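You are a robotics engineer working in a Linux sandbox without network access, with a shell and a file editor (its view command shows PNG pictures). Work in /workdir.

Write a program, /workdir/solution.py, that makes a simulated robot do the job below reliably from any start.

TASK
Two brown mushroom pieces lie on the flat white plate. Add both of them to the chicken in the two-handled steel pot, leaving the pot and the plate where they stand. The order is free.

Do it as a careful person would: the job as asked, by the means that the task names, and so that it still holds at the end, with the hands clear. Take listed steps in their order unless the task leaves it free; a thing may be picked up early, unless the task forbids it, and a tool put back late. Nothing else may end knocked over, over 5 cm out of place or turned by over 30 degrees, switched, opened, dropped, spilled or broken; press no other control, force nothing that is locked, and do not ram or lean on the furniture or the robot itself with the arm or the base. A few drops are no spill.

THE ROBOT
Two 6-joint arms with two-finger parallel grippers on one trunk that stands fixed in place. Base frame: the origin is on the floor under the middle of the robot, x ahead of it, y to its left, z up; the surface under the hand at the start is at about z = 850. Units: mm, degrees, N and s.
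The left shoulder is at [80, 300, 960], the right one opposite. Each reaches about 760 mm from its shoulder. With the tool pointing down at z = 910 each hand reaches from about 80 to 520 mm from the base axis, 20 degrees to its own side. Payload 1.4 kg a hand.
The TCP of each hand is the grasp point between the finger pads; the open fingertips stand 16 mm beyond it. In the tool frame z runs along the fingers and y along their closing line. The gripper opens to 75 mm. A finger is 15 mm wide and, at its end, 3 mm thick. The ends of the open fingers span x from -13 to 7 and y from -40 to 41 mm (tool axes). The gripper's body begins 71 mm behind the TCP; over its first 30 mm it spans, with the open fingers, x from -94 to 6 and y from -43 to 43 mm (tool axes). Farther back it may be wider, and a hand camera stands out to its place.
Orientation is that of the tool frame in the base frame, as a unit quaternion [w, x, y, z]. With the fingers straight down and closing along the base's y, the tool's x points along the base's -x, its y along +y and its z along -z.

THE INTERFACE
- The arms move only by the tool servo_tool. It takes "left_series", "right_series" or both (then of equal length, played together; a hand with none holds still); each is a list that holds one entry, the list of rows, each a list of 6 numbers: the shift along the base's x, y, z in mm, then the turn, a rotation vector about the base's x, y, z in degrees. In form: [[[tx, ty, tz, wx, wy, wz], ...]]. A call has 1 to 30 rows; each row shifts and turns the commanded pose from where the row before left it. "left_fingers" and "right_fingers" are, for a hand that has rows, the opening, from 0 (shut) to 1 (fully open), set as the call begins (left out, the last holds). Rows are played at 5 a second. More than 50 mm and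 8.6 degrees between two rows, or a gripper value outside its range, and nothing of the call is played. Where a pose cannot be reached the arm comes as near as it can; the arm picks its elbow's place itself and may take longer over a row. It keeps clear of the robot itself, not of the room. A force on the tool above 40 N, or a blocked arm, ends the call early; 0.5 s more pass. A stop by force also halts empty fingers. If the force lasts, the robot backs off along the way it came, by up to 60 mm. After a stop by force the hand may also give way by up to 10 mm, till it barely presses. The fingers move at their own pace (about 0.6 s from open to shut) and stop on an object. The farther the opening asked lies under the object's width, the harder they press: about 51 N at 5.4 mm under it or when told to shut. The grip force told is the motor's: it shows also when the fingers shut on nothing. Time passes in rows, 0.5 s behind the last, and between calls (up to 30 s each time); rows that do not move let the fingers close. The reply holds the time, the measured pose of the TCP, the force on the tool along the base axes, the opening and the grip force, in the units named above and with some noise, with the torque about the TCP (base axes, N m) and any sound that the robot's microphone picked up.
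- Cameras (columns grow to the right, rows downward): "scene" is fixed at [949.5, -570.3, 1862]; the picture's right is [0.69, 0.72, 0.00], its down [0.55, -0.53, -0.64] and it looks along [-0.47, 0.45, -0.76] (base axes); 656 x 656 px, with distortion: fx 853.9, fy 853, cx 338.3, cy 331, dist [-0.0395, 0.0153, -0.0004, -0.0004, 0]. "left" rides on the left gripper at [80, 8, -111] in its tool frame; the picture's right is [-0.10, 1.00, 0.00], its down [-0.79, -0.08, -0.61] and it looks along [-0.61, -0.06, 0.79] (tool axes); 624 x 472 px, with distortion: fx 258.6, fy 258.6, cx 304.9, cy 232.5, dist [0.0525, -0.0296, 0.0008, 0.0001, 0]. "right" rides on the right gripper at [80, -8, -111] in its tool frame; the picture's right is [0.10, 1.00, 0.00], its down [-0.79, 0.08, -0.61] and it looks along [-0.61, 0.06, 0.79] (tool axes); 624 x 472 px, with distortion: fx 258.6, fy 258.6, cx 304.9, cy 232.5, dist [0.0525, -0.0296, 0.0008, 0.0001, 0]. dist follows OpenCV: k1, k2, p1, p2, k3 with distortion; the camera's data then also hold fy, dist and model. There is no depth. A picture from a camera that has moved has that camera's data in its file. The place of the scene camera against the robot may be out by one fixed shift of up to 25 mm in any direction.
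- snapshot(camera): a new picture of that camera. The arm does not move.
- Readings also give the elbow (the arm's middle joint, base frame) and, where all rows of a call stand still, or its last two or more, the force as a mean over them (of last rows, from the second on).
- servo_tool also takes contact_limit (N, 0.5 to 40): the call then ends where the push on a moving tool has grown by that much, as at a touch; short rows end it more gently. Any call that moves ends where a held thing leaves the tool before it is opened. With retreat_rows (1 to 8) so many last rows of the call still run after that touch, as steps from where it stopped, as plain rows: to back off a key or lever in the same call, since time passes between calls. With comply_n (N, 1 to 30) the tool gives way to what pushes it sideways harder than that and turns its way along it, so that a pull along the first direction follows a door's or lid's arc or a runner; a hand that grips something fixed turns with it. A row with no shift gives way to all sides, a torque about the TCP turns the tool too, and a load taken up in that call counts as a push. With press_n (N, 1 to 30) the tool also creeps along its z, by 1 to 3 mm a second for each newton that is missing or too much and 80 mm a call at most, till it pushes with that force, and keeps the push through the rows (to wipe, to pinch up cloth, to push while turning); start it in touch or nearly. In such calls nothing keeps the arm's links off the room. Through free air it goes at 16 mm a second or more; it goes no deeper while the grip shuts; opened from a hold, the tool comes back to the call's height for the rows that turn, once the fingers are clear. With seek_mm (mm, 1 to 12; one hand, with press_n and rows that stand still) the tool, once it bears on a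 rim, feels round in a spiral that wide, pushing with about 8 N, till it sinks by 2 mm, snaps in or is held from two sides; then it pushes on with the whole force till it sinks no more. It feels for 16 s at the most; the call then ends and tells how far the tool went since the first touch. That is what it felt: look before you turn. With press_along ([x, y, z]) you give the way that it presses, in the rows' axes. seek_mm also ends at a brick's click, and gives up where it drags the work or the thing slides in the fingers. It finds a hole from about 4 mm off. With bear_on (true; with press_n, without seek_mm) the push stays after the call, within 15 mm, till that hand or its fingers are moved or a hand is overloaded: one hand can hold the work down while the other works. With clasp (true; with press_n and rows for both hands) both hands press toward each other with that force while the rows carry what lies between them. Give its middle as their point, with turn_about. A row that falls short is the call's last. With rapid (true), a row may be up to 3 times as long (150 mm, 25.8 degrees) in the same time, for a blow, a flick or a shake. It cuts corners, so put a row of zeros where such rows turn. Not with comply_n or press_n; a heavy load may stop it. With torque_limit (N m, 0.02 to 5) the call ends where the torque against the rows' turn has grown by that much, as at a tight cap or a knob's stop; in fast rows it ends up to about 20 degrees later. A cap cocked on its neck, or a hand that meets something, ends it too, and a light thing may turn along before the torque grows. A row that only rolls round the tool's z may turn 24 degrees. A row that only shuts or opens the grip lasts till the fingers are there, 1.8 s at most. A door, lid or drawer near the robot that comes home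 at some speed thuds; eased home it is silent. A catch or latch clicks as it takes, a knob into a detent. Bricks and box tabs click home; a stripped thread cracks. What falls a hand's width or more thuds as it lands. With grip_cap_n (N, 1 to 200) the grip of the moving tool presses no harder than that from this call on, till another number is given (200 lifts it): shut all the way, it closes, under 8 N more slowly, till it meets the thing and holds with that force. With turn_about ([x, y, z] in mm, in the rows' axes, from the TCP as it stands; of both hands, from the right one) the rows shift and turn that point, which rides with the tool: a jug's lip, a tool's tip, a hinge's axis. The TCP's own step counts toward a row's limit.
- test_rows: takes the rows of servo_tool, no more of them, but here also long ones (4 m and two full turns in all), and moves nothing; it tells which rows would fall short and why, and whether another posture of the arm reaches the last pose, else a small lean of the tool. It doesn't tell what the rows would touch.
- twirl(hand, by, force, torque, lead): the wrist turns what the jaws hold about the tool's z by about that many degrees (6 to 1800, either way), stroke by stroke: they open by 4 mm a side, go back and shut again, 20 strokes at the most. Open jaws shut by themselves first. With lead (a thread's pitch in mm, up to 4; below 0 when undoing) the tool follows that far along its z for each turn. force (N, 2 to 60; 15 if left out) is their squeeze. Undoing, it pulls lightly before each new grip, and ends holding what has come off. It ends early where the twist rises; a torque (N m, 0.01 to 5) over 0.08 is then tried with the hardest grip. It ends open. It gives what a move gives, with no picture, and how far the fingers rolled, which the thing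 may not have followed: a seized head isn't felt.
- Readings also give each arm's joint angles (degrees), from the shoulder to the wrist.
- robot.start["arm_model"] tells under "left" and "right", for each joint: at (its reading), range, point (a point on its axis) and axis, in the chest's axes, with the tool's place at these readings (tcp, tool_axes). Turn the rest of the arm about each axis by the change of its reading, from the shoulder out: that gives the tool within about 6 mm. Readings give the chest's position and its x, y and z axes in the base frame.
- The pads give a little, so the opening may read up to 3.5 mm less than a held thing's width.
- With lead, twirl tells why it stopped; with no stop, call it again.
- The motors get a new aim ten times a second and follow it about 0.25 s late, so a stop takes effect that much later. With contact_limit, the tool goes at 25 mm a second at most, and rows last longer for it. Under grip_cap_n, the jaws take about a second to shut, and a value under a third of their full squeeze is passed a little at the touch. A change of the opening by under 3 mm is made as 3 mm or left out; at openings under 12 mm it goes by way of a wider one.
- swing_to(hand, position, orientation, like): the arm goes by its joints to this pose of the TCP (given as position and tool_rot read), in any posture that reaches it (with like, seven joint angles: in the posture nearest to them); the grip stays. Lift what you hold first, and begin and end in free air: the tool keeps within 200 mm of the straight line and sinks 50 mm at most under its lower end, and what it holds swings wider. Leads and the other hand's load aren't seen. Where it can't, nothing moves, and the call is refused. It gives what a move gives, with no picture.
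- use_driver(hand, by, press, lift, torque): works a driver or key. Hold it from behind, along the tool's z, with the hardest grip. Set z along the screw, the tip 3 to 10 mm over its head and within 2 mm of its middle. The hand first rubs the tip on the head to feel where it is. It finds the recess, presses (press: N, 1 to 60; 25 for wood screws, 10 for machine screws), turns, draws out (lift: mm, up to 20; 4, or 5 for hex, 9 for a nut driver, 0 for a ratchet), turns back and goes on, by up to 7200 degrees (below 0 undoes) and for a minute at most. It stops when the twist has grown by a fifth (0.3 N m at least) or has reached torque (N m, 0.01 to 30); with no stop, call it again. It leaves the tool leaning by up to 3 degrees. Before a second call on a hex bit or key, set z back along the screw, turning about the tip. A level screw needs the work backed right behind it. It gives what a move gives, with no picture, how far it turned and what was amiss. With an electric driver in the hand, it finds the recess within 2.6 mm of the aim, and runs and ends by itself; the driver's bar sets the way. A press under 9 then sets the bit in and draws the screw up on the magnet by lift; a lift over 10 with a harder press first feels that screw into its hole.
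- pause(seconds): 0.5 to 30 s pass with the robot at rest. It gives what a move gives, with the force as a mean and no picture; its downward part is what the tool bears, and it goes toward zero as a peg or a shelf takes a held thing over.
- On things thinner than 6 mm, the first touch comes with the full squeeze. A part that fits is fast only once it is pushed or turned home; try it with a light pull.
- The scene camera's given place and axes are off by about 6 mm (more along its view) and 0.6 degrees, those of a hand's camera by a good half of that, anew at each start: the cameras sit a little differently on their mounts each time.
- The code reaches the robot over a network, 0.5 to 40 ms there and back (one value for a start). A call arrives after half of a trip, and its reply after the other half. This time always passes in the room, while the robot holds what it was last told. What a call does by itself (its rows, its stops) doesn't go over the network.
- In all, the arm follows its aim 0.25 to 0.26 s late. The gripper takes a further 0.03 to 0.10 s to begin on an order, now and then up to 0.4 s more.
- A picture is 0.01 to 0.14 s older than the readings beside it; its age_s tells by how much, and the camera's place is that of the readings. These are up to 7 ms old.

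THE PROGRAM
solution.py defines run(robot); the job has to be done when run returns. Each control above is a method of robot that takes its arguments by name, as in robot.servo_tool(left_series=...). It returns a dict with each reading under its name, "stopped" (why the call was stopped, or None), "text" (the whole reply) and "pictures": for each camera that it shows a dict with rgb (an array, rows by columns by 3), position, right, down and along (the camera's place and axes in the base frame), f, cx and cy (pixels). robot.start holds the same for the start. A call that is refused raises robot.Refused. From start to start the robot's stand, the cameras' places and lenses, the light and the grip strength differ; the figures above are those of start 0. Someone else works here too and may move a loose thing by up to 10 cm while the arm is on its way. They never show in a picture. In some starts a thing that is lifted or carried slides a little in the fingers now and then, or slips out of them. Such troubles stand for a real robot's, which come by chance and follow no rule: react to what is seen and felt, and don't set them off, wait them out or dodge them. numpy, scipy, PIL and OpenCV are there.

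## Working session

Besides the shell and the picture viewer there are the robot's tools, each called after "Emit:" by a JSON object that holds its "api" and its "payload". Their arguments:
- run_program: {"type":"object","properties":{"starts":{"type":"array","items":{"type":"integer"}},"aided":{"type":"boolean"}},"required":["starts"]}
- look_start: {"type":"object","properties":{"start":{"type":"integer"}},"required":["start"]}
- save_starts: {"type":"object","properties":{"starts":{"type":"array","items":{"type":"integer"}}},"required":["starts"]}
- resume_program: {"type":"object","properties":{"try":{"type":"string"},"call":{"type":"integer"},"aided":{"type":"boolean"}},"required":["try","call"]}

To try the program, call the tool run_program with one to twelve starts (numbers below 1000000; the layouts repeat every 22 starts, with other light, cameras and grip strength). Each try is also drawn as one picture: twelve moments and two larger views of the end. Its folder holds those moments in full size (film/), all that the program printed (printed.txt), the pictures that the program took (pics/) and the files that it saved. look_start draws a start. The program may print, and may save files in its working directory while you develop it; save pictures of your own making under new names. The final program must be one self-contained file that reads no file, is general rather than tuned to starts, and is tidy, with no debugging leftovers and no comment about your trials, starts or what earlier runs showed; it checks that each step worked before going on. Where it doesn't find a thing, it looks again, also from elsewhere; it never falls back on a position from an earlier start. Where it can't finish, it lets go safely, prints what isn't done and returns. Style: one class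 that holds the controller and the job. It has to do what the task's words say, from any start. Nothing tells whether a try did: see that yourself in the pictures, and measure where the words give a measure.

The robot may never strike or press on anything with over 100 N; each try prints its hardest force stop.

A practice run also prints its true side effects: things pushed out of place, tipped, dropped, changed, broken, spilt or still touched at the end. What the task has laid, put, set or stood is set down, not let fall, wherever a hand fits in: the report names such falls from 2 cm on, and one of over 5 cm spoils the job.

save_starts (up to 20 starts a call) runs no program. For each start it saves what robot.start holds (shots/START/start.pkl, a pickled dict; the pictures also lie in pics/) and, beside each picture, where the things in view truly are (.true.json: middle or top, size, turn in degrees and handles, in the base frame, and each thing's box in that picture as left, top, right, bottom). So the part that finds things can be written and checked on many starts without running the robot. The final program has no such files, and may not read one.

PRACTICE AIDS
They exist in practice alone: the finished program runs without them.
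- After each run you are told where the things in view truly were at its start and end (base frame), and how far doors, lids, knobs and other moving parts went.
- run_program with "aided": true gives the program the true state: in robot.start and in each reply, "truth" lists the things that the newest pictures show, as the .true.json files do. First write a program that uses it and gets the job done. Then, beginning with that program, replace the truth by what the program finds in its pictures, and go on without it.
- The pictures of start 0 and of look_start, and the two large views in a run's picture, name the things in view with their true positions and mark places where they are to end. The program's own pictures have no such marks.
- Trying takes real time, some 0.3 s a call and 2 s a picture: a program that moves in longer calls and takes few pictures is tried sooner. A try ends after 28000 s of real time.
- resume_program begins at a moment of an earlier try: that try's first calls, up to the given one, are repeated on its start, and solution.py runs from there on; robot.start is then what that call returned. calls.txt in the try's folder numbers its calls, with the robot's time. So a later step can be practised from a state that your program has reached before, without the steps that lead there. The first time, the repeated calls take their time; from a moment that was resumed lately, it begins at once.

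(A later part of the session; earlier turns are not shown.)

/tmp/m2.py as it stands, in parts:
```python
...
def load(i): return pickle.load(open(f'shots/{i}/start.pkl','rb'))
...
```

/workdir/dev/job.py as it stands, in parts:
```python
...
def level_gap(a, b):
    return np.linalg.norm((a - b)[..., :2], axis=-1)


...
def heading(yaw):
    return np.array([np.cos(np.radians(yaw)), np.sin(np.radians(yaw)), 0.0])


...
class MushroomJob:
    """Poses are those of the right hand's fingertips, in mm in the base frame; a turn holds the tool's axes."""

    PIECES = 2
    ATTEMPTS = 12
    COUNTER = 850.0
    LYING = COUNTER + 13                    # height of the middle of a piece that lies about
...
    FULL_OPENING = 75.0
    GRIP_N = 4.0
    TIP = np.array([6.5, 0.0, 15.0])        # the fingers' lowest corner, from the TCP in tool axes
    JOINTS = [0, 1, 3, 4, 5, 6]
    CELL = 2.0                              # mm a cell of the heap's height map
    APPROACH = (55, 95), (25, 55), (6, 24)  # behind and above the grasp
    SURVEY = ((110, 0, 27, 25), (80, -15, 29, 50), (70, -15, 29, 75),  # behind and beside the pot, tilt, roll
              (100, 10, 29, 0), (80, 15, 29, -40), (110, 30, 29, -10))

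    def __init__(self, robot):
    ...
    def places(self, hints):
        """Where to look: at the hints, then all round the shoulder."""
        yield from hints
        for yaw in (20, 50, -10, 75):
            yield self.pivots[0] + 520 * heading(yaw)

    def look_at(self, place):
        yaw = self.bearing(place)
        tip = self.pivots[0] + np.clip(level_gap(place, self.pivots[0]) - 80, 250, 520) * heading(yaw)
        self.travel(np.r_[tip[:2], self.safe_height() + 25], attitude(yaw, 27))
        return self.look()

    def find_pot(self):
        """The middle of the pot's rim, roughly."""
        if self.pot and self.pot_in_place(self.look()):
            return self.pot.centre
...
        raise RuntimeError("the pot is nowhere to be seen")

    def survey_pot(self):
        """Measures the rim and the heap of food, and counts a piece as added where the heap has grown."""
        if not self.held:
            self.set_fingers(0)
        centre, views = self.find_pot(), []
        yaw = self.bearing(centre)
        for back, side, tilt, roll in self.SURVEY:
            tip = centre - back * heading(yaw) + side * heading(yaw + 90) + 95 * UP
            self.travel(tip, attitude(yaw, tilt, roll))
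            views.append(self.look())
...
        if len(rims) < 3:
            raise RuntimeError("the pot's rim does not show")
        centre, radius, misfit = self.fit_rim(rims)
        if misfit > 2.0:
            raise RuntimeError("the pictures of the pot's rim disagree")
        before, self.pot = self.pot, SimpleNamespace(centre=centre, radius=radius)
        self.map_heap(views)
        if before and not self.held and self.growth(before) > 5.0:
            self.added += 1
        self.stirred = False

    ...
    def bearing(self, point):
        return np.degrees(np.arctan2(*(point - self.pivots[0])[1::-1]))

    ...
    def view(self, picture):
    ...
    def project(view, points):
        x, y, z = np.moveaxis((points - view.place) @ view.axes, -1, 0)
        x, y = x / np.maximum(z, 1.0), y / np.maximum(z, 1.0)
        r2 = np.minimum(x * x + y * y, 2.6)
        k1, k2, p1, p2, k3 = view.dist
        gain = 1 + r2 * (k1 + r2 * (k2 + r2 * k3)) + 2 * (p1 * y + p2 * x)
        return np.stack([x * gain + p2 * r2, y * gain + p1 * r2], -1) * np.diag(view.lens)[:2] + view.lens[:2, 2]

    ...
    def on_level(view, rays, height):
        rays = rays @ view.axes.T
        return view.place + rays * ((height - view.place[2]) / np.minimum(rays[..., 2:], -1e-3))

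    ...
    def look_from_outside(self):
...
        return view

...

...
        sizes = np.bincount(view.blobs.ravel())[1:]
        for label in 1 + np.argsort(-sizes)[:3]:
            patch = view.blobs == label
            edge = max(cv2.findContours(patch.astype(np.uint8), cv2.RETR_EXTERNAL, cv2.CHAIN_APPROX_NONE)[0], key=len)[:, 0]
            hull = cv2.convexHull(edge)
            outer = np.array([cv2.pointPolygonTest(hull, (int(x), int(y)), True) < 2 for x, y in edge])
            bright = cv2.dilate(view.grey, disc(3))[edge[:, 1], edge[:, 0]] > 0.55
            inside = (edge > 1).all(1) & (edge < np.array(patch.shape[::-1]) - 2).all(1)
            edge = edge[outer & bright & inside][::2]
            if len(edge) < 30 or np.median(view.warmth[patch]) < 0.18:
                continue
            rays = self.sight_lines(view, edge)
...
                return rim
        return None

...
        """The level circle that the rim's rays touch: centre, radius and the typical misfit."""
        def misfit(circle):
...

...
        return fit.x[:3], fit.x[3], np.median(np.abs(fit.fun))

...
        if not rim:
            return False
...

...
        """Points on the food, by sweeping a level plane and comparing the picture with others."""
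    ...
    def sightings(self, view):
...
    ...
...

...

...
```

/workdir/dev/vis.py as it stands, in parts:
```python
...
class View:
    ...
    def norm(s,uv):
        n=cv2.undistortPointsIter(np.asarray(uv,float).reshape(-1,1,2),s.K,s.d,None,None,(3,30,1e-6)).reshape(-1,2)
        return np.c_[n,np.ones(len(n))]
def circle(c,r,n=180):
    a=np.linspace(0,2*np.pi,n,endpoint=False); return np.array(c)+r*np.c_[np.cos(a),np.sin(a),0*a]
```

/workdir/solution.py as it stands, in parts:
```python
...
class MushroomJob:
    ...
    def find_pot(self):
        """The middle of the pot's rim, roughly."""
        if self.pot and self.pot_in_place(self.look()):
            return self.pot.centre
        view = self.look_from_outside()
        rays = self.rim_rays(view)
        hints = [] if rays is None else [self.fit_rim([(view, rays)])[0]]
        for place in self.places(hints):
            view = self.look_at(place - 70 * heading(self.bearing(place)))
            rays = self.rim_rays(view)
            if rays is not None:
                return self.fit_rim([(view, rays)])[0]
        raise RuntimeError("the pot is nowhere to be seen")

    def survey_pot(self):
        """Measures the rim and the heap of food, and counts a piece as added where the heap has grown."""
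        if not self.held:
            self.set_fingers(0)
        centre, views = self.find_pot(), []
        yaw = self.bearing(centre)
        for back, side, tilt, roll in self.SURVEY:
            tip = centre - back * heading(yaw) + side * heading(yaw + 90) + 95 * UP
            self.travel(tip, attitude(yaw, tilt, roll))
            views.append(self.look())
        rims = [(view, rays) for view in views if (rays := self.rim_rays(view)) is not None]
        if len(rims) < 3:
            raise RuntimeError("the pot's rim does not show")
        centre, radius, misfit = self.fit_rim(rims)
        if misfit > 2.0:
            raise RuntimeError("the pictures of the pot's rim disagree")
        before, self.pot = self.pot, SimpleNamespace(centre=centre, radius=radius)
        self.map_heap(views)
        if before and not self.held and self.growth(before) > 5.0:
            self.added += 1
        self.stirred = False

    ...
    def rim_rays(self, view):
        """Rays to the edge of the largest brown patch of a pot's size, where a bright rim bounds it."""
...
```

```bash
                breadth, tip = self.breadth(piece, turn), self.grasp_point(piece, yaw)
                hand = self.hand_points(tip, turn, breadth + 24)
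                way = [hand - back * heading(yaw) + height * UP for back, height in (*self.APPROACH, (0, 0))]
                elbow_room = min(np.linalg.norm(hand - other.centre, axis=1).min() if other is not piece else 25
                                 for other in pieces)
                return (breadth + 0.1 * abs(tilt - 30) + 0.04 * abs(yaw - self.bearing(tip))
                        + self.crowding(np.array(way)) + (25 - elbow_room))

            if best := self.best_attitude(piece.centre, cost):
                return piece, *best
        raise RuntimeError("the piece lies where the hand cannot take it")

    def plan_set_down(self):
        """The place on the heap from which a piece can tumble least, and the turn that gets there."""
        heap, points = self.pot.heap, self.pot.cells
        y, x = np.mgrid[-10:11, -10:11] * self.CELL
        touch = ndimage.grey_dilation(heap, structure=-(x * x + y * y) / 100, footprint=disc(10))
        rest = ndimage.grey_erosion(ndimage.grey_dilation(heap, footprint=disc(3)), footprint=disc(11))
        out = level_gap(points, self.pot.centre)
        beyond = (points - self.pot.centre) @ heading(self.bearing(self.pot.centre))
        costs = ndimage.gaussian_filter(touch - rest + 10.0 * self.pot.unseen, 1.5) + 0.05 * out + 0.2 * np.maximum(beyond, 0)
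        costs[out > self.pot.radius - 45] = np.inf
        held_tilt = np.degrees(np.arccos(-self.held.turn[2, 2]))
        while costs.min() < np.inf:
            cell = np.unravel_index(costs.argmin(), costs.shape)
            spot = np.r_[points[cell][:2], touch[cell] + self.held.overhang + 1]

            def cost(yaw, tilt):
                hand = self.hand_points(spot, attitude(yaw, tilt), self.state["right_gripper_width"] + 12)
                return 0.2 * abs(tilt - held_tilt) + 0.1 * abs(yaw - self.bearing(spot)) + self.crowding(hand)

            if best := self.best_attitude(spot, cost):
                return spot - 2.5 * heading(best[0]), best[1]
            costs[level_gap(points, spot) < 15] = np.inf
        raise RuntimeError("the hand reaches no place in the pot")

    # ---- arm model

    def load_arm(self):
        model, chest = self.state["arm_model"]["right"], np.array(self.state["chest position"])
        self.zero = np.radians(model["at"])[self.JOINTS]
        self.limits = np.radians(model["range"])[self.JOINTS] + np.radians([4.0, -4.0])
        self.limits[2, 0] += np.radians(14.0)
        self.pivots = np.array(model["point"])[self.JOINTS] + chest
        self.hinges = unit(np.array(model["axis"])[self.JOINTS])
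        self.zero_turn = Rotation.from_matrix(np.transpose(model["tool_axes"])).as_matrix()
        self.zero_tip = model["tcp"] + chest + self.zero_turn @ self.TIP

    def forward(self, joints):
        turn, shift, pivots, hinges = np.eye(3), np.zeros(3), [], []
        for pivot, hinge, angle in zip(self.pivots, self.hinges, joints - self.zero):
            pivots.append(turn @ pivot + shift)
            hinges.append(turn @ hinge)
            turn = turn @ matrix(hinge * angle)
            shift = pivots[-1] - turn @ pivot
        tip = turn @ self.zero_tip + shift
        jacobian = np.vstack([np.cross(hinges, tip - np.array(pivots)).T, np.transpose(hinges)])
        return tip, turn @ self.zero_turn, jacobian

    def solve(self, tip, turn, joints):
        """Joint angles nearest to a pose as read, and how far they miss it."""
        weight = np.array([1, 1, 1, 60, 60, 60.0])
        for _ in range(30):
            here, axes, jacobian = self.forward(joints)
            miss = weight * np.r_[tip - here, rotvec(turn @ axes.T)]
            if np.linalg.norm(miss) < 0.1:
                break
            jacobian = jacobian * weight[:, None]
            pull = jacobian.T @ miss
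            jacobian[:, (joints <= self.limits[:, 0]) & (pull < 0) | (joints >= self.limits[:, 1]) & (pull > 0)] = 0
            step = np.linalg.solve(jacobian.T @ jacobian + 5 * np.eye(6), jacobian.T @ miss)
            joints = np.clip(joints + step / max(1, 2 * np.abs(step).max()), *self.limits.T)
            if np.abs(step).max() < 1e-4:
                break
        return joints, np.linalg.norm(miss)

    def reaches(self, tip, turn):
        return self.solve(*self.as_read(tip, turn), self.zero)[1] < 0.3

    def bearing(self, point):
        return np.degrees(np.arctan2(*(point - self.pivots[0])[1::-1]))

    # ---- motion

    def read_pose(self):
        turn = Rotation.from_quat(np.roll(self.state["right_tool_rot"], -1)).as_matrix()
        return self.state["right_position"] + turn @ self.TIP, turn

    def pose(self):
        tip, turn = self.read_pose()
        return tip + self.error[:3], matrix(self.error[3:]) @ turn

    def as_read(self, tip, turn):
        return tip - self.error[:3], matrix(-self.error[3:]) @ turn

    def gripping(self):
        return self.state["right_gripper_width"] > 4.0

    def play(self, rows, **options):
        self.state = self.robot.servo_tool(right_series=[np.asarray(rows, float).tolist()], **options)
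        stopped = self.state["stopped"]
        if stopped and self.held:
            self.state = self.robot.pause(seconds=2.0)
        if self.held and not self.gripping():
            self.held = None
            self.stirred |= level_gap(self.pose()[0], self.pot.centre) < self.pot.radius + 40
            raise RuntimeError("the piece has slipped out of the fingers")
        if stopped:
            raise RuntimeError(f"the arm was stopped: {stopped}")

    def move(self, tip, turn, pace=30.0):
        """Takes the fingertips along a straight line; where the wrist runs out, the turn yields."""
        start, start_turn = self.read_pose()
        goal, goal_turn = self.as_read(tip, turn)
        swing = rotvec(goal_turn @ start_turn.T)
        count = int(max(np.linalg.norm(goal - start) / pace, np.degrees(np.linalg.norm(swing)) / 5)) + 1
        shares = np.convolve(np.ones(count), [0.3, 0.4, 0.3]).cumsum() / count
        joints = np.radians(self.state["right_joint angles"])[self.JOINTS]
        rows, last, last_turn = [], start, start_turn
        for share in shares:
            here, axes = start + share * (goal - start), matrix(share * swing) @ start_turn
            joints, miss = self.solve(here, axes, joints)
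            if miss > 0.3:
                here, axes, _ = self.forward(joints)
            row = np.r_[here - last - (axes - last_turn) @ self.TIP, np.degrees(rotvec(axes @ last_turn.T))]
            parts = int(max(np.linalg.norm(row[:3]) / 45, np.linalg.norm(row[3:]) / 8)) + 1
            rows += [row / parts] * parts
            last, last_turn = here, axes
        rows.append(np.zeros(6))
        for first in range(0, len(rows), 30):
            self.play(rows[first:first + 30])

    def settle(self, tip, turn, height=1.0):
        """Moves, then nudges till the lagging joints have arrived or the hand bears on something."""
        for _ in range(6):
            self.move(tip, turn, pace=12.0)
            miss = tip - self.pose()[0]
            if np.linalg.norm(miss[:2]) < 2.5 and miss[2] > -height or self.state["right_force"][2] > 5.0:
                break
        if np.linalg.norm(miss) > 12:
            raise RuntimeError("the hand does not get to its place")

    def set_fingers(self, opening):
        share = min(1.0, opening / self.FULL_OPENING)
        for _ in range(5):
            before = self.state["right_gripper_width"]
            self.play(np.zeros((2, 6)), right_fingers=share, grip_cap_n=self.GRIP_N)
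            width = self.state["right_gripper_width"]
            if abs(width - before) < 0.5 or abs(width - share * self.FULL_OPENING) < 1.5:
                break

    def safe_height(self):
        return max(self.COUNTER + 135, self.pot.centre[2] + 38 if self.pot else 0)

    def rise(self):
        tip, turn = self.pose()
        if tip[2] < self.safe_height() - 10:
            self.move(np.r_[tip[:2], self.safe_height() + 15], turn, pace=20.0)

    def travel(self, tip, turn):
        """Goes to a pose, over the height of the pot's rim unless the way is short."""
        here, axes = self.pose()
        if level_gap(tip, here) > 70 or np.linalg.norm(rotvec(turn @ axes.T)) > 0.4:
            self.rise()
            if tip[2] < self.safe_height() - 10:
                self.move(np.r_[tip[:2], self.safe_height()], turn)
        self.move(tip, turn)

    # ---- pictures

    def view(self, picture):
        colour = cv2.GaussianBlur(picture["rgb"].astype(np.float32), (0, 0), 0.7)
        level = colour.sum(2)
        colour /= np.median(colour[(level > np.percentile(level, 60)) & (colour.max(2) < 253)], 0)
        red, green, blue = colour.transpose(2, 0, 1)
        warmth = (red - blue) / (red + blue + 0.1)
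        brown = ((warmth > 0.11) & (green - blue > 0.15 * (red - blue))).astype(np.uint8)
        brown = ndimage.binary_fill_holes(cv2.morphologyEx(brown, cv2.MORPH_CLOSE, disc(1)))
        return SimpleNamespace(
            grey=colour.mean(2), warmth=warmth, blobs=ndimage.label(brown)[0],
            lens=np.array([[picture["f"], 0, picture["cx"]], [0, picture["fy"], picture["cy"]], [0, 0, 1.0]]),
            dist=np.array(picture["dist"], float), place=np.array(picture["position"], float),
            axes=Rotation.from_matrix(np.transpose([picture[k] for k in ("right", "down", "along")])).as_matrix())

    @staticmethod
    def project(view, points):
        x, y, z = np.moveaxis((points - view.place) @ view.axes, -1, 0)
        x, y = x / np.maximum(z, 1.0), y / np.maximum(z, 1.0)
        r2 = np.minimum(x * x + y * y, 2.6)
        k1, k2, p1, p2, k3 = view.dist
        gain = 1 + r2 * (k1 + r2 * (k2 + r2 * k3)) + 2 * (p1 * y + p2 * x)
        return np.stack([x * gain + p2 * r2, y * gain + p1 * r2], -1) * np.diag(view.lens)[:2] + view.lens[:2, 2]

    @staticmethod
    def sight_lines(view, pixels):
        """Unit rays through pixels, in the camera's axes."""
        flat = cv2.undistortPoints(np.reshape(pixels, (-1, 1, 2)).astype(float), view.lens, view.dist)[:, 0]
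        return unit(np.c_[flat, np.ones(len(flat))])

    @staticmethod
    def on_level(view, rays, height):
        rays = rays @ view.axes.T
        return view.place + rays * ((height - view.place[2]) / np.minimum(rays[..., 2:], -1e-3))

    def calibrate_camera(self):
        """Finds the camera's place on the hand from where the two open fingertips show."""
        view = self.view(self.state["pictures"]["right"])
        tip, turn = self.read_pose()
        self.mount, self.mount_axes = turn.T @ (view.place - tip), turn.T @ view.axes
        self.nominal_mount = self.mount
        span, rays = self.state["right_gripper_width"] + 3.4, []
        for side in (-0.5, 0.5):
            x, y = self.project(view, tip + side * span * turn[:, 1]).astype(int) - 22
            patch = cv2.resize(view.grey[y:y + 50, x:x + 44], None, fx=4, fy=4, interpolation=cv2.INTER_CUBIC)
            parts = ndimage.label(patch < (np.percentile(patch, 3) + np.median(patch[:40])) / 2)[0]
            rows, columns = np.nonzero(parts == 1 + np.bincount(parts.ravel())[1:].argmax())
            end = np.array([columns[rows < rows.min() + 6].mean() + 0.5, rows.min()]) / 4 - 0.5
            ray = self.mount_axes @ self.sight_lines(view, end + (x, y))[0]
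            rays.append(ray / np.linalg.norm(ray[::2]))
        mount = -np.mean(rays, 0) * span / (rays[1][1] - rays[0][1])
        if np.linalg.norm(mount - self.mount) < 16:
            self.mount = mount

    def look_from_outside(self):
        view = self.view(self.robot.snapshot(camera="scene")["pictures"]["scene"])
        view.pieces = self.sightings(view)
        return view

    def look(self):
        """Takes a hand picture and, by its overlap with earlier ones, finds where the hand truly is."""
        picture = self.robot.snapshot(camera="right")["pictures"]["right"]
        view = self.view(picture)
        view.read_turn = view.axes @ self.mount_axes.T
        view.read_tip = view.place - view.read_turn @ self.nominal_mount
        view.error = self.error.copy()
        self.place_view(view)
        view.hand = self.hand_mask(view)
        points, marks = self.sift.detectAndCompute(cv2.cvtColor(picture["rgb"], cv2.COLOR_RGB2GRAY), 1 - view.hand)
        view.rays = self.sight_lines(view, [p.pt for p in points])
        view.marks = np.sqrt(marks / marks.sum(1, keepdims=True))
        apart = [np.linalg.norm(v.place - view.place) for v in self.views]
        unlike = [d + 150 * np.linalg.norm(v.axes[:, 2] - view.axes[:, 2]) for d, v in zip(apart, self.views)]
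        for i in [i for i in np.argsort(unlike) if apart[i] > 15][:5]:
            self.pairs.append((i, len(self.views), *self.match(self.views[i], view)))
        self.views.append(view)
        self.adjust()
        self.error = view.error.copy()
        view.pieces = self.sightings(view)
        return view

    def place_view(self, view):
        view.tip, view.turn = view.read_tip + view.error[:3], matrix(view.error[3:]) @ view.read_turn
        view.place, view.axes = view.tip + view.turn @ self.mount, view.turn @ self.mount_axes

    def hand_mask(self, view):
        half = self.state["right_gripper_width"] / 2
        beyond = 22 if self.held else 3
        outline = [(x, side * y, z) for side in (-1, 1) for x, y, z in
                   ((0, half + 3 + beyond / 3, beyond), (0, half + 28, -62), (0, 55, -85), (0, 55, -150))]
        corners = self.project(view, view.tip + np.array(outline) @ view.turn.T)
        mask = np.zeros(view.grey.shape, np.uint8)
        return cv2.fillConvexPoly(mask, cv2.convexHull(corners.astype(np.int32)), 1)

    @staticmethod
    def match(a, b):
        """Rays to the features that two pictures share, where they roughly meet."""
        ray_a, ray_b, base = a.rays @ a.axes.T, b.rays @ b.axes.T, b.place - a.place
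        meet = (np.abs(unit(np.cross(base, ray_a)) @ ray_b.T) < 0.06) & \
               (ray_a @ ray_b.T > np.cos(0.06 + np.linalg.norm(base) / 130))
        likeness = np.where(meet, a.marks @ b.marks.T, 0)
        second, best = np.partition(likeness, -2, axis=1)[:, -2:].T
        partner = likeness.argmax(1)
        good = (likeness.argmax(0)[partner] == np.arange(len(partner))) & (best > 0.9) & (1 - best < 0.5 * (1 - second))
        return a.rays[good], b.rays[partner[good]]

    def adjust(self):
        """Fits the pose error of each hand picture so that matched rays meet; the error varies smoothly with posture."""
        count = len(self.views)
        tips, turns = np.array([v.read_tip for v in self.views]), np.array([v.read_turn for v in self.views])
        posture = np.c_[tips / 200, turns.reshape(count, 9) / 1.5]
        near = np.exp(-0.5 * ((posture[:, None] - posture) ** 2).sum(2))
        spread = np.kron(4.0 ** 2 + 3.0 ** 2 * near + 0.8 ** 2 * np.eye(count), np.diag([1, 1, 1, 0, 0, 0]))
        spread += np.kron(0.04 ** 2 + 0.017 ** 2 * near + 0.003 ** 2 * np.eye(count), np.diag([0, 0, 0, 1, 1, 1]))
        on_hand = np.concatenate([0 * turns, 0.025 * turns], 1).reshape(6 * count, 3)
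        prior = np.linalg.inv(spread + on_hand @ on_hand.T)
        for tolerance in np.r_[np.geomspace(0.02, 0.002, 7), 0.002, 0.002]:
            errors = np.concatenate([v.error for v in self.views])
            normal, slope = prior.copy(), prior @ errors
            for i, j, ray_a, ray_b in self.pairs:
                a, b = self.views[i], self.views[j]
                ray_a, ray_b, length = ray_a @ a.axes.T, ray_b @ b.axes.T, np.linalg.norm(b.place - a.place)
                base = (b.place - a.place) / length
                side_a, side_b, plane = np.cross(base, ray_a), np.cross(base, ray_b), np.cross(ray_a, ray_b)
                scale = np.sqrt((side_a ** 2 + side_b ** 2).sum(1) + 1e-3)
                gap = plane @ base
                by_shift = (plane - gap[:, None] * base) / length
                jacobian = np.c_[-by_shift, np.cross(side_b, ray_a) - np.cross(a.place - a.tip, by_shift),
                                 by_shift, np.cross(ray_b, side_a) + np.cross(b.place - b.tip, by_shift)] / scale[:, None]
                gap = gap / scale
                weighted = jacobian.T / (1 + (gap / tolerance) ** 2) ** 2 / max(tolerance, 0.004) ** 2
                index = np.r_[6 * i:6 * i + 6, 6 * j:6 * j + 6]
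                normal[np.ix_(index, index)] += weighted @ jacobian
                slope[index] += weighted @ gap
            for view, error in zip(self.views, (errors - np.linalg.solve(normal, slope)).reshape(count, 6)):
                view.error = error
                self.place_view(view)

    # ---- the pot

    def rim_rays(self, view):
        """Rays to the edge of the largest brown patch of a pot's size, where a bright rim bounds it."""
        sizes = np.bincount(view.blobs.ravel())[1:]
        for label in 1 + np.argsort(-sizes)[:3]:
            patch = view.blobs == label
            edge = max(cv2.findContours(patch.astype(np.uint8), cv2.RETR_EXTERNAL, cv2.CHAIN_APPROX_NONE)[0], key=len)[:, 0]
            hull = cv2.convexHull(edge)
            outer = np.array([cv2.pointPolygonTest(hull, (int(x), int(y)), True) < 2 for x, y in edge])
            bright = cv2.dilate(view.grey, disc(3))[edge[:, 1], edge[:, 0]] > 0.55
            inside = (edge > 1).all(1) & (edge < np.array(patch.shape[::-1]) - 2).all(1)
            edge = edge[outer & bright & inside][::2]
            if len(edge) < 30 or np.median(view.warmth[patch]) < 0.18:
                continue
            rays = self.sight_lines(view, edge)
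            points = self.on_level(view, rays, self.COUNTER + 100)[:, :2]
            centre, radius = cv2.minEnclosingCircle(points.astype(np.float32))
            if 60 < radius < 200 and np.linalg.norm(centre - self.pivots[0, :2]) < 800:
                return rays
        return None

    def fit_rim(self, sightings):
        """The level circle that the rim's rays touch: centre, radius and the typical misfit."""
        def misfit(circle):
            points = np.vstack([self.on_level(view, rays, circle[2]) for view, rays in sightings])
            return np.r_[np.linalg.norm(points - circle[:3], axis=1) - circle[3], (circle[2] - self.COUNTER - 100) / 20]

        points = self.on_level(*sightings[-1], self.COUNTER + 100)
        centre, radius = cv2.minEnclosingCircle(points[:, :2].astype(np.float32))
        fit = least_squares(misfit, [*centre, self.COUNTER + 100, radius], loss="soft_l1")
        return fit.x[:3], fit.x[3], np.median(np.abs(fit.fun))

    def pot_in_place(self, view):
        rays = self.rim_rays(view)
        if rays is None:
            return False
        spans = level_gap(self.on_level(view, rays, self.pot.centre[2]), self.pot.centre)
        return np.median(np.abs(spans - self.pot.radius)) < 5.0

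    def heap_points(self, view, others):
        """Points on the food, by sweeping a level plane and comparing the picture with others."""
        centre, radius = self.pot.centre, self.pot.radius
        rim = self.project(view, centre + (radius - 3) * np.array([heading(yaw) for yaw in range(0, 360, 10)]))
        mask = cv2.fillPoly(np.zeros_like(view.hand), [rim.astype(np.int32)], 1) > view.hand
        if not mask.any():
            return np.zeros((0, 3))
        box = ndimage.find_objects(mask.astype(np.uint8))[0]
        y, x = np.mgrid[box]
        rays = self.sight_lines(view, np.stack([x, y], -1)).reshape(*x.shape, 3)
        heights = np.arange(self.COUNTER, centre[2] + 6, 1.5)

        def contrast(image):
            image = np.sqrt(np.clip(image, 0, 0.8))
            return image - cv2.GaussianBlur(image, (0, 0), 3.0)

        def window(image):
            return cv2.GaussianBlur(image, (0, 0), 2.2)

        own, scores = contrast(view.grey[box]), []
        for height in heights:
            points = self.on_level(view, rays, height)
            score = 0
            for other in others:
                seen = contrast(cv2.remap(other.grey, self.project(other, points).astype(np.float32), None, cv2.INTER_LINEAR))
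                score += window(own * seen) / np.sqrt((window(own * own) + 2e-5) * (window(seen * seen) + 2e-5))
            scores.append(np.where(level_gap(points, centre) < radius, score / len(others), 0))
        scores = ndimage.gaussian_filter1d(np.array(scores), 0.7, axis=0)
        height = heights[scores.argmax(0)]
        sure = mask[box] & (scores.max(0) > 0.6) & (np.abs(height - ndimage.median_filter(height, 5)) < 4)
        return self.on_level(view, rays[sure], height[sure][:, None])

    def map_heap(self, views):
        pot, half = self.pot, int(self.pot.radius / self.CELL) + 1
        pot.cells = pot.centre + self.CELL * np.moveaxis(np.mgrid[-half:half + 1, -half:half + 1, :1], 0, -1)[:, :, 0]
        maps = np.full((len(views), *pot.cells.shape[:2]), np.nan)
        for heights, view in zip(maps, views):
            points = self.heap_points(view, sorted(views, key=lambda v: np.linalg.norm(v.place - view.place))[1:3])
            cells = np.round((points - pot.centre)[:, :2] / self.CELL).astype(int) + half
            np.fmax.at(heights, tuple(cells.T), points[:, 2])
        pot.unseen = np.isfinite(maps).sum(0) < 2
        if pot.unseen.mean() > 0.7:
            raise RuntimeError("the food in the pot does not show well")
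        nearest = ndimage.distance_transform_edt(pot.unseen, return_distances=False, return_indices=True)
        pot.heap = ndimage.median_filter(np.nanmedian(np.where(pot.unseen, 0, maps), 0)[tuple(nearest)], 3)

    def growth(self, before):
        """By how much the heap has risen since an earlier survey, over a patch of a piece's size."""
        cells = (self.pot.cells - self.pot.centre)[..., :2] / self.CELL + len(before.heap) // 2
        rise = self.pot.heap - ndimage.map_coordinates(before.heap, np.moveaxis(cells, -1, 0), order=1, mode="nearest")
        inner = level_gap(self.pot.cells, self.pot.centre) < self.pot.radius - 30
        return ndimage.median_filter(rise, footprint=disc(4))[inner].max() - np.median(rise[inner])

    # ---- the pieces

    def sightings(self, view):
        """Dark brown patches of a piece's size that lie alone on something light."""
        ground = cv2.medianBlur((200 * np.minimum(view.grey, 1.0)).astype(np.uint8), 15)
        ground = cv2.morphologyEx(ground, cv2.MORPH_CLOSE, np.ones((91, 91), np.uint8)) / 200
        dark = (view.grey * (1 - 3 * np.maximum(view.warmth, 0)) < 0.4 * ground).astype(np.uint8)
        labels, found = ndimage.label(cv2.morphologyEx(dark, cv2.MORPH_CLOSE, disc(1)))[0], []
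        for label, box in enumerate(ndimage.find_objects(labels), 1):
            if not all(6 < side.start < side.stop < size - 6 for side, size in zip(box, labels.shape)):
                continue
            box = tuple(slice(side.start - 6, side.stop + 6) for side in box)
            patch = (labels[box] == label).astype(np.uint8)
            if not 20 < patch.sum() < 12000 or np.percentile(view.warmth[box][patch > 0], 70) < 0.08:
                continue
            cv2.fillConvexPoly(patch, cv2.convexHull(cv2.findNonZero(patch)), 1)
            ring = cv2.dilate(patch, disc(6)) > cv2.dilate(patch, disc(2))
            rays = self.sight_lines(view, np.argwhere(patch)[:, ::-1] + (box[1].start, box[0].start))
            ray = unit(np.average(rays, 0, rays[:, 2] ** 3))
            point = self.on_level(view, ray, self.LYING)
            spread = np.cov(rays.T, aweights=rays[:, 2] ** 3)
            width, length = 4 * np.sqrt(np.abs(np.linalg.eigvalsh(spread)[1:])) * np.linalg.norm(point - view.place)
            if (8 < width < 45 and 11 < length < 70 and level_gap(point, self.pivots[0]) < 800
                    and np.median(view.grey[box][ring]) > 0.45 and np.median(view.warmth[box][ring]) < 0.08):
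                found.append(SimpleNamespace(view=view, ray=ray, spread=spread, point=point))
        return found

    def loose(self, view):
        """The sightings that are not of the pot, and not far from where the plate is known to be."""
        def outside(seen):
            way = np.linspace(self.on_level(view, seen.ray, self.pot.centre[2]), seen.point, 20)
            return level_gap(way, self.pot.centre).min() > self.pot.radius

        return [seen for seen in view.pieces if outside(seen) and (self.plate is None or level_gap(seen.point, self.plate) < 330)]

    def locate(self, sighting):
        """A piece's middle and shape, from one sighting and those earlier ones that agree with it."""
        def cone(seen, centre):
            ray = seen.view.axes @ seen.ray
            return (np.eye(3) - np.outer(ray, ray)) / (0.5 + 0.005 * np.linalg.norm(centre - seen.view.place)) ** 2

        weight = np.outer(UP, UP) / 4.0 ** 2 + cone(sighting, sighting.point)
        centre, used = sighting.point, [sighting]
        for view in reversed(self.views[self.untouched_since:-1]):
            options = []
            for seen in view.pieces:
                own = cone(seen, centre)
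                merged = np.linalg.solve(weight + own, weight @ centre + own @ view.place)
                strain = (merged - centre) @ weight @ (merged - centre) + (merged - view.place) @ own @ (merged - view.place)
                options.append((strain, merged, weight + own, seen))
            if options and min(option[0] for option in options) < 7:
                _, centre, weight, seen = min(options, key=lambda option: option[0])
                used.append(seen)
        return SimpleNamespace(centre=centre, shape=self.fit_shape(used, centre))

    @staticmethod
    def fit_shape(sightings, centre):
        """Second moments of the level ellipsoid whose outlines are like those seen."""
        parts = np.zeros((4, 3, 3))
        parts[0, 0, 0] = parts[1, 1, 1] = parts[2, 2, 2] = parts[3, 0, 1] = parts[3, 1, 0] = 1
        rows, values = [np.diag([0.02, 0.02, 0.5, 0.02])], [np.array([0.7, 0.7, 7.0, 0.0])]
        for seen in sightings:
            distance, ray = np.linalg.norm(centre - seen.view.place), seen.view.axes @ seen.ray
            across = (np.eye(3) - np.outer(ray, ray)) * 150 / distance
            rows.append((across @ parts @ across).reshape(4, 9).T)
            values.append((seen.view.axes @ seen.spread @ seen.view.axes.T).ravel() * 150 ** 2)
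        return np.tensordot(np.linalg.lstsq(np.vstack(rows), np.concatenate(values), rcond=None)[0], parts, 1)


def run(robot):
    MushroomJob(robot).run()
EOF
cat > dev/hook.py <<'EOF'


# ---- development logging
import pickle as _pk, time as _tm
np.set_printoptions(precision=1, suppress=True, linewidth=220)
_L = []
def _log(*a): _L.append(' '.join(str(x) for x in a))
def _ang(turn):
    z = turn[:, 2]; return np.array([np.degrees(np.arctan2(-turn[1, 0], -turn[0, 0])), np.degrees(np.arccos(-z[2])), np.degrees(np.arcsin(turn[2, 1]))])
def _wrap(name, after=None, before=None):
    f = getattr(MushroomJob, name)
    def g(self, *a, **k):
        if before: before(self, *a, **k)
        r = f(self, *a, **k)
        if after: after(self, r, *a, **k)
        return r
    setattr(MushroomJob, name, g)
def _mv(s, r, tip, turn, **k):
    p, t = s.pose(); _log(f"  t{s.state['time']:.1f} move", tip, _ang(turn), 'miss', p - tip, np.degrees(rotvec(t @ turn.T)), 'F', np.array(s.state['right_force']), 'w', s.state['right_gripper_width'])
def _fg(s, r, o): _log(f"  t{s.state['time']:.1f} fingers", round(float(o), 1), '->', s.state['right_gripper_width'], s.state['right_finger_force'], 'tip', s.pose()[0])
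_wrap('move', _mv); _wrap('set_fingers', _fg)
_wrap('look', lambda s, r: _log('  look', len(s.views) - 1, 'err', s.error[:3], np.degrees(s.error[3:]), [p.point[:2] for p in r.pieces]))
_wrap('locate', lambda s, r, sg: _log('  locate', r.centre, 4 * np.sqrt(np.abs(np.linalg.eigvalsh(r.shape[:2, :2])))))
_wrap('growth', lambda s, r, b: (_log('GROWTH', round(r, 1)), print('growth', round(r, 1))))
_wrap('map_heap', lambda s, r, v: (_log('POT', s.pot.centre, round(s.pot.radius, 1), 'unseen', s.pot.unseen.mean().round(2)), _H.append((s.pot.heap, s.pot.unseen, s.pot.centre))))
_wrap('plan_grasp', lambda s, r, p: _log('GRASP', r[0].centre, _ang(r[2]), 'breadth', round(s.breadth(r[0], r[2]), 1)))
_wrap('plan_set_down', lambda s, r: _log('SPOT', r[0], r[0] - s.pot.centre, _ang(r[1]), 'overhang', round(s.held.overhang, 1), 'w', s.state['right_gripper_width']))
_H = []
_DBG = __DBG__
if _DBG:
    _wrap('let_go', before=lambda s: s.robot.snapshot(camera='right'))
    _wrap('settle', after=lambda s, r, *a, **k: None if (k or s.held) else s.robot.snapshot(camera='right'))
def run(robot):
    _L.clear(); _H.clear()
    sv = robot.servo_tool
    job = MushroomJob(robot)
    _pl = job.play
    def play(rows, **o):
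        try: _pl(rows, **o)
        except Exception as e:
            _log('STOP', repr(e), '|', job.state.get('text', '')[:900]); raise
    job.play = play
    try:
        job.run()
    finally:
        open('log.txt', 'w').write('\n'.join(_L))
        _pk.dump(_H, open('heaps.pkl', 'wb'))
EOF
cat > dev/build.sh <<'EOF'
#!/bin/bash
# usage: build.sh final|log|pics
cd /workdir
case $1 in
final) cp dev/job.py solution.py;;
log) cat dev/job.py > solution.py; sed 's/__DBG__/False/' dev/hook.py >> solution.py;;
pics) cat dev/job.py > solution.py; sed 's/__DBG__/True/' dev/hook.py >> solution.py;;
esac
python3 -c "import solution" && wc -l solution.py
EOF
chmod +x dev/build.sh; dev/build.sh pics
cat > /tmp/t4.py <<'EOF'
import sys,time,pickle; sys.path.insert(0,'/workdir/dev')
from job import *
np.set_printoptions(precision=1,suppress=True,linewidth=200)
def ang(turn):
    z = turn[:, 2]; return np.array([np.degrees(np.arctan2(-turn[1, 0], -turn[0, 0])), np.degrees(np.arccos(-z[2]))])
for n in (0,1,7,11,14,20):
    s,log=pickle.load(open(f'runs/004_start{n}/log.pkl','rb'))
    V,P,c,r=pickle.load(open(f'/tmp/v{n}.pkl','rb'))
    J=MushroomJob(SimpleNamespace(start=s)); J.pot=SimpleNamespace(centre=c,radius=r)
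    for v in V: v.pieces=J.sightings(v)
    J.views=V[:9]; J.error=V[8].error; J.map_heap([V[k] for k in (1,2,3,5,6,7)])
    ps=J.take_note(J.loose(V[8]))
    for pp in (ps,ps[1:]):
        t=time.time(); p,yaw,turn=J.plan_grasp(pp); t=time.time()-t
        J.held=SimpleNamespace(turn=turn,overhang=2.5); J.state=dict(J.state,right_gripper_width=J.breadth(p,turn))
        t2=time.time(); sp,tu=J.plan_set_down()
        print(n,p.centre,ang(turn),round(J.breadth(p,turn),1),round(t,2),'spot',sp-c,ang(tu),round(time.time()-t2,2))
bad=0
for n in range(40):
    s=pickle.load(open(f'shots/{n}/start.pkl','rb')); J=MushroomJob(SimpleNamespace(start=s)); v=J.view(s['pictures']['scene']); rays=J.rim_rays(v)
    print(n,None if rays is None else J.fit_rim([(v,rays)])[0].round().tolist(),len(J.sightings(v)),end='; ')
EOF
python3 /tmp/t4.py
```

```text
801 solution.py
0 [415.6  94.6 862.7] [76. 30.] 26.1 0.02 spot [ -8.4 -30.7 -38.6] [16.1 30. ] 0.02
0 [418.  156.3 862.5] [86.9 30. ] 14.8 0.02 spot [ -8.4 -30.7 -38.6] [16.1 30. ] 0.02
1 [469.2  38.1 859.9] [74.6 30. ] 26.3 0.02 spot [-30.   40.5 -41.5] [38.1 30. ] 0.06
1 [471.4  97.7 860.8] [79. 30.] 15.1 0.03 spot [-30.   40.5 -41.5] [38.1 30. ] 0.02
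7 [468.4  38.7 860.2] [74.7 30. ] 26.8 0.02 spot [-30.   40.5 -42.2] [38.2 30. ] 0.09
7 [470.5  98.1 860.7] [86.1 30. ] 15.2 0.02 spot [-30.   40.5 -42.2] [38.2 30. ] 0.02
11 [466.1  87.1 860.8] [71.6 30. ] 26.3 0.02 spot [-31.8  40.3 -41.1] [43. 30.] 0.04
11 [468.6 147.6 860.7] [82.6 38. ] 14.7 0.05 spot [-31.8  40.3 -41.1] [43. 30.] 0.02
14 [468.5  86.3 860.1] [71.4 30. ] 26.4 0.02 spot [-29.8  34.3 -41.3] [42.3 30. ] 0.02
14 [471.2 146.5 860.1] [82.4 42. ] 15.5 0.09 spot [-30.3  35.1 -41.3] [21.3 30. ] 0.02
20 [469.1  91.3 860.5] [71.7 30. ] 26.6 0.02 spot [-30.   40.5 -42.2] [36.1 30. ] 0.03
20 [471.4 151.3 861.2] [82.6 38. ] 15.4 0.06 spot [-30.   40.5 -42.2] [36.1 30. ] 0.02
0 [716.0, -289.0, 1266.0] 2; 1 [782.0, 512.0, 1377.0] 2; 2 [611.0, -498.0, 1312.0] 2; 3 [775.0, -174.0, 1296.0] 2; 4 [753.0, -375.0, 1321.0] 2; 5 [613.0, -583.0, 1471.0] 2; 6 [-21.0, -569.0, 1860.0] 3; 7 [567.0, -205.0, 1012.0] 2; 8 [827.0, -366.0, 1372.0] 2; 9 [834.0, -319.0, 1329.0] 2; 10 [556.0, -313.0, 1213.0] 2; 11 [109.0, -712.0, 1794.0] 2; 12 [649.0, -273.0, 1259.0] 2; 13 [388.0, -423.0, 1336.0] 2; 14 [606.0, -320.0, 1361.0] 2; 15 [631.0, -344.0, 1253.0] 2; 16 [830.0, -462.0, 1440.0] 2; 17 [466.0, -326.0, 1257.0] 2; 18 [762.0, -473.0, 1366.0] 2; 19 [118.0, -546.0, 1803.0] 3; 20 [775.0, 493.0, 1361.0] 2; 21 [641.0, -366.0, 1287.0] 2; 22 [585.0, -140.0, 1018.0] 2; 23 [365.0, -372.0, 1315.0] 2; 24 [331.0, -318.0, 1327.0] 3; 25 [762.0, -397.0, 1322.0] 2; 26 [750.0, -548.0, 1373.0] 2; 27 [220.0, -420.0, 1486.0] 3; 28 [684.0, -466.0, 1303.0] 2; 29 [175.0, -395.0, 1684.0] 3; 30 [686.0, -144.0, 1138.0] 2; 31 [667.0, -434.0, 1313.0] 2; 32 [602.0, -303.0, 1235.0] 2; 33 [182.0, -485.0, 1544.0] 3; 34 [583.0, -386.0, 1368.0] 2; 35 [434.0, -454.0, 1348.0] 2; 36 [304.0, -572.0, 1534.0] 2; 37 [309.0, 309.0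, 1481.0] 3; 38 [367.0, -295.0, 1401.0] 3; 39 [606.0, -256.0, 1231.0] 2; 
```

```bash
cd /workdir && python3 - <<'EOF'
s=open('dev/job.py').read()
old=s[s.index("        view = self.look_from_outside()\n        rays = self.rim_rays(view)"):s.index("        raise RuntimeError(\"the pot is nowhere to be seen\")")]
s=s.replace(old,'''        rim = self.find_rim(self.look_from_outside())
        for place in self.places([rim.centre] if rim else []):
            if rim := self.find_rim(self.look_at(place - 70 * heading(self.bearing(place)))):
                return rim.centre
''')
s=s.replace('''        rims = [(view, rays) for view in views if (rays := self.rim_rays(view)) is not None]
''','''        rims = [rim for rim in map(self.find_rim, views) if rim]
''')
s=s.replace('''    def rim_rays(self, view):
        """Rays to the edge of the largest brown patch of a pot's size, where a bright rim bounds it."""''','''    def find_rim(self, view):
        """The edge of the largest brown patch of a pot's size, where a bright rim bounds it; its place is rough."""''')
s=s.replace('''            points = self.on_level(view, rays, self.COUNTER + 100)[:, :2]
            centre, radius = cv2.minEnclosingCircle(points.astype(np.float32))
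            if 60 < radius < 200 and np.linalg.norm(centre - self.pivots[0, :2]) < 800:
                return rays
        return None
''','''            centre, radius = cv2.minEnclosingCircle(self.on_level(view, rays, self.RIM)[:, :2].astype(np.float32))
            rim = SimpleNamespace(view=view, rays=rays, centre=np.r_[centre, self.RIM], radius=radius)
            if 60 < radius < 160 and level_gap(rim.centre, self.pivots[0]) < 800:
                return rim
        return None
''')
old=s[s.index("    def fit_rim(self, sightings):"):s.index("    def heap_points")]
s=s.replace(old,'''    def fit_rim(self, rims):
        """The level circle that the rim's rays touch: centre, radius and the typical misfit."""
        def misfit(circle):
            points = np.vstack([self.on_level(rim.view, rim.rays, circle[2]) for rim in rims])
            return np.r_[level_gap(points, circle[:3]) - circle[3], (circle[2] - self.RIM) / 20]

        fit = least_squares(misfit, np.median([[*rim.centre, rim.radius] for rim in rims], 0), loss="soft_l1")
        return fit.x[:3], fit.x[3], np.median(np.abs(fit.fun))

    def pot_in_place(self, view):
        rim = self.find_rim(view)
        if not rim:
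            return False
        spans = level_gap(self.on_level(view, rim.rays, self.pot.centre[2]), self.pot.centre)
        return np.median(np.abs(spans - self.pot.radius)) < 5.0

''')
s=s.replace('''    FULL_OPENING = 75.0
''','''    RIM = COUNTER + 100                     # first guess at the height of the pot's rim
    FULL_OPENING = 75.0
''')
open('dev/job.py','w').write(s)
EOF
cat > /tmp/t5.py <<'EOF'
import sys,time,pickle; sys.path.insert(0,'/workdir/dev')
from job import *
np.set_printoptions(precision=0,suppress=True,linewidth=200)
T=[]
for n in range(40):
    s=pickle.load(open(f'shots/{n}/start.pkl','rb')); J=MushroomJob(SimpleNamespace(start=s)); v=J.view(s['pictures']['scene']); rim=J.find_rim(v)
    J.pot=rim; v.pieces=J.sightings(v); L=J.loose(v) if rim else v.pieces
    print(n,None if rim is None else (rim.centre[:2],round(rim.radius)),len(v.pieces),[p.point[:2] for p in L] if len(v.pieces)!=2 else '')
    if len(v.pieces)>2:
        im=s['pictures']['scene']['rgb'][...,::-1].copy()
        for p in v.pieces: cv2.circle(im,tuple(J.project(v,p.point).astype(int).tolist()),14,(0,255,0),1)
        T.append(im)
cv2.imwrite('/tmp/m.png',np.hstack([cv2.resize(t,(600,600)) for t in T[:3]]))
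EOF
python3 /tmp/t5.py; dev/build.sh pics
```

```text
0 (array([ 593., -140.]), 95) 2 
1 (array([ 609., -161.]), 97) 2 
2 (array([ 600., -117.]), 98) 2 
3 (array([ 534., -131.]), 98) 2 
4 (array([ 600., -183.]), 100) 2 
5 (array([ 614., -151.]), 97) 2 
6 (array([ 553., -129.]), 97) 3 [array([409., 151.]), array([408.,  90.])]
7 (array([ 610., -163.]), 98) 2 
8 (array([ 590., -117.]), 98) 2 
9 (array([ 542., -127.]), 99) 2 
10 (array([ 632., -191.]), 98) 2 
11 (array([ 602., -167.]), 95) 2 
12 (array([ 545., -121.]), 98) 2 
13 (array([ 634., -208.]), 97) 2 
14 (array([ 620., -130.]), 98) 2 
15 (array([ 624., -190.]), 98) 2 
16 (array([ 608., -100.]), 100) 2 
17 (array([ 599., -125.]), 97) 2 
18 (array([ 581., -128.]), 97) 2 
19 (array([ 606., -112.]), 97) 3 [array([464., 165.]), array([462., 105.])]
20 (array([ 617., -120.]), 97) 2 
21 (array([ 628., -164.]), 96) 2 
22 (array([ 550., -133.]), 96) 2 
23 (array([ 600., -159.]), 98) 2 
24 (array([ 623., -143.]), 99) 3 [array([476., 136.]), array([475.,  76.])]
25 (array([ 570., -141.]), 98) 2 
26 (array([ 620., -184.]), 98) 2 
27 (array([ 594., -127.]), 96) 3 [array([453., 146.]), array([452.,  87.])]
28 (array([ 558., -146.]), 99) 2 
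29 (array([ 624., -176.]), 98) 3 [array([484., 105.]), array([481.,  44.])]
30 (array([ 604., -127.]), 97) 2 
31 (array([ 583., -130.]), 97) 2 
32 (array([ 625., -176.]), 98) 2 
33 (array([ 618., -140.]), 97) 3 [array([476., 136.]), array([474.,  77.])]
34 (array([ 541., -115.]), 99) 2 
35 (array([ 589., -190.]), 97) 2 
36 (array([ 609., -121.]), 98) 2 
37 (array([ 617., -172.]), 97) 3 [array([475.,  48.]), array([477., 109.])]
38 (array([ 614., -116.]), 97) 3 [array([472., 160.]), array([470., 101.])]
39 (array([ 616., -117.]), 97) 2 
796 solution.py
```

View /tmp/m.png

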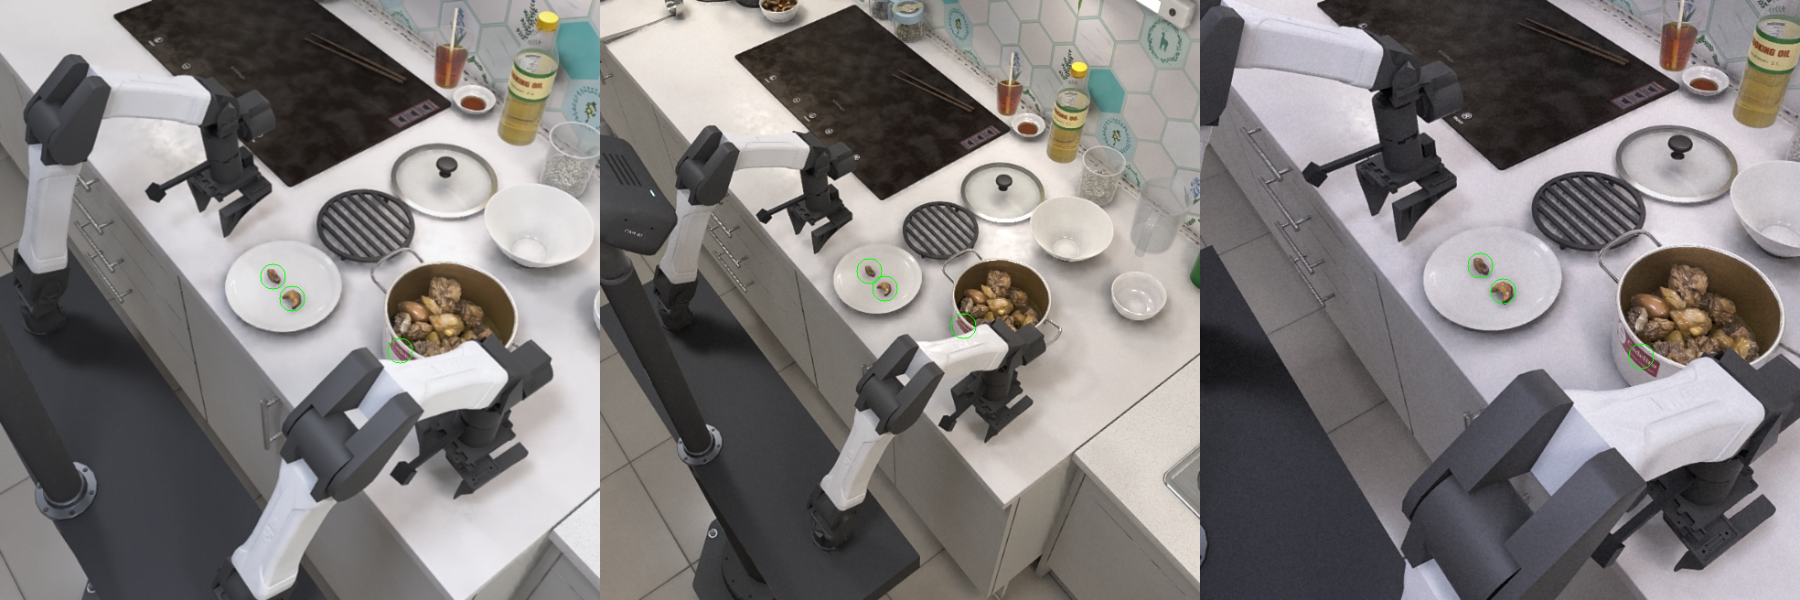

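Emit:
{"api": "run_program", "payload": {"starts": [0]}}

```text
start 0: the program ran to its end; ended at 218 s after 147 calls; force stops 0; side effects: none; picture: runs/005_start0/film.png
truly, at the start (base frame, mm): mushroom piece middle [421.0, 149.0, 863.0], turned -90.0 degrees; pot top [560.0, -130.0, 854.0], turned -90.0 degrees; mushroom piece middle [418.0, 90.0, 862.0], turned -90.0 degrees; chicken piece middle [488.0, -167.0, 908.0], turned -98.0 degrees; chicken piece middle [523.0, -193.0, 904.0], turned -151.0 degrees; chicken piece middle [534.0, -191.0, 865.0], turned -24.0 degrees; side plate middle [420.0, 120.0, 860.0], turned -90.0 degrees; chicken piece middle [511.0, -141.0, 897.0], turned -84.0 degrees; chicken piece middle [547.0, -161.0, 890.0], turned -140.0 degrees; chicken piece middle [589.0, -200.0, 892.0], turned -156.0 degrees; chicken piece middle [499.0, -104.0, 869.0], turned -114.0 degrees; ginger slice middle [538.0, -128.0, 889.0], turned -93.0 degrees; chicken piece middle [485.0, -94.0, 892.0], turned -123.0 degrees; ginger slice middle [561.0, -138.0, 903.0], turned -1.0 degrees; chicken piece middle [542.0, -114.0, 869.0], turned -128.0 degrees; steel pot middle [560.0, -130.0, 901.0], turned -90.0 degrees
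truly, at the end (base frame, mm): mushroom piece middle [552.0, -162.0, 914.0], turned -162.0 degrees; pot top [560.0, -130.0, 854.0], turned -90.0 degrees; mushroom piece middle [529.0, -86.0, 912.0], turned -139.0 degrees; chicken piece middle [485.0, -94.0, 892.0], turned -124.0 degrees; chicken piece middle [488.0, -167.0, 906.0], turned -95.0 degrees; chicken piece middle [511.0, -141.0, 897.0], turned -84.0 degrees; chicken piece middle [499.0, -104.0, 869.0], turned -114.0 degrees; chicken piece middle [516.0, -76.0, 892.0], turned -133.0 degrees; chicken piece middle [525.0, -104.0, 896.0], turned -60.0 degrees; chicken piece middle [523.0, -193.0, 904.0], turned -151.0 degrees; ginger slice middle [538.0, -128.0, 888.0], turned -94.0 degrees; chicken piece middle [545.0, -68.0, 896.0], turned -69.0 degrees; chicken piece middle [536.0, -70.0, 869.0], turned -162.0 degrees; chicken piece middle [547.0, -162.0, 890.0], turned -141.0 degrees; ginger slice middle [561.0, -138.0, 903.0], turned -1.0 degrees; chicken piece middle [542.0, -114.0, 869.0], turned -128.0 degrees
Setback: the pot is no longer where it was
growth 15.8
Setback: the hand does not get to its place
growth 17.2
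Both mushroom pieces are in the pot.
```

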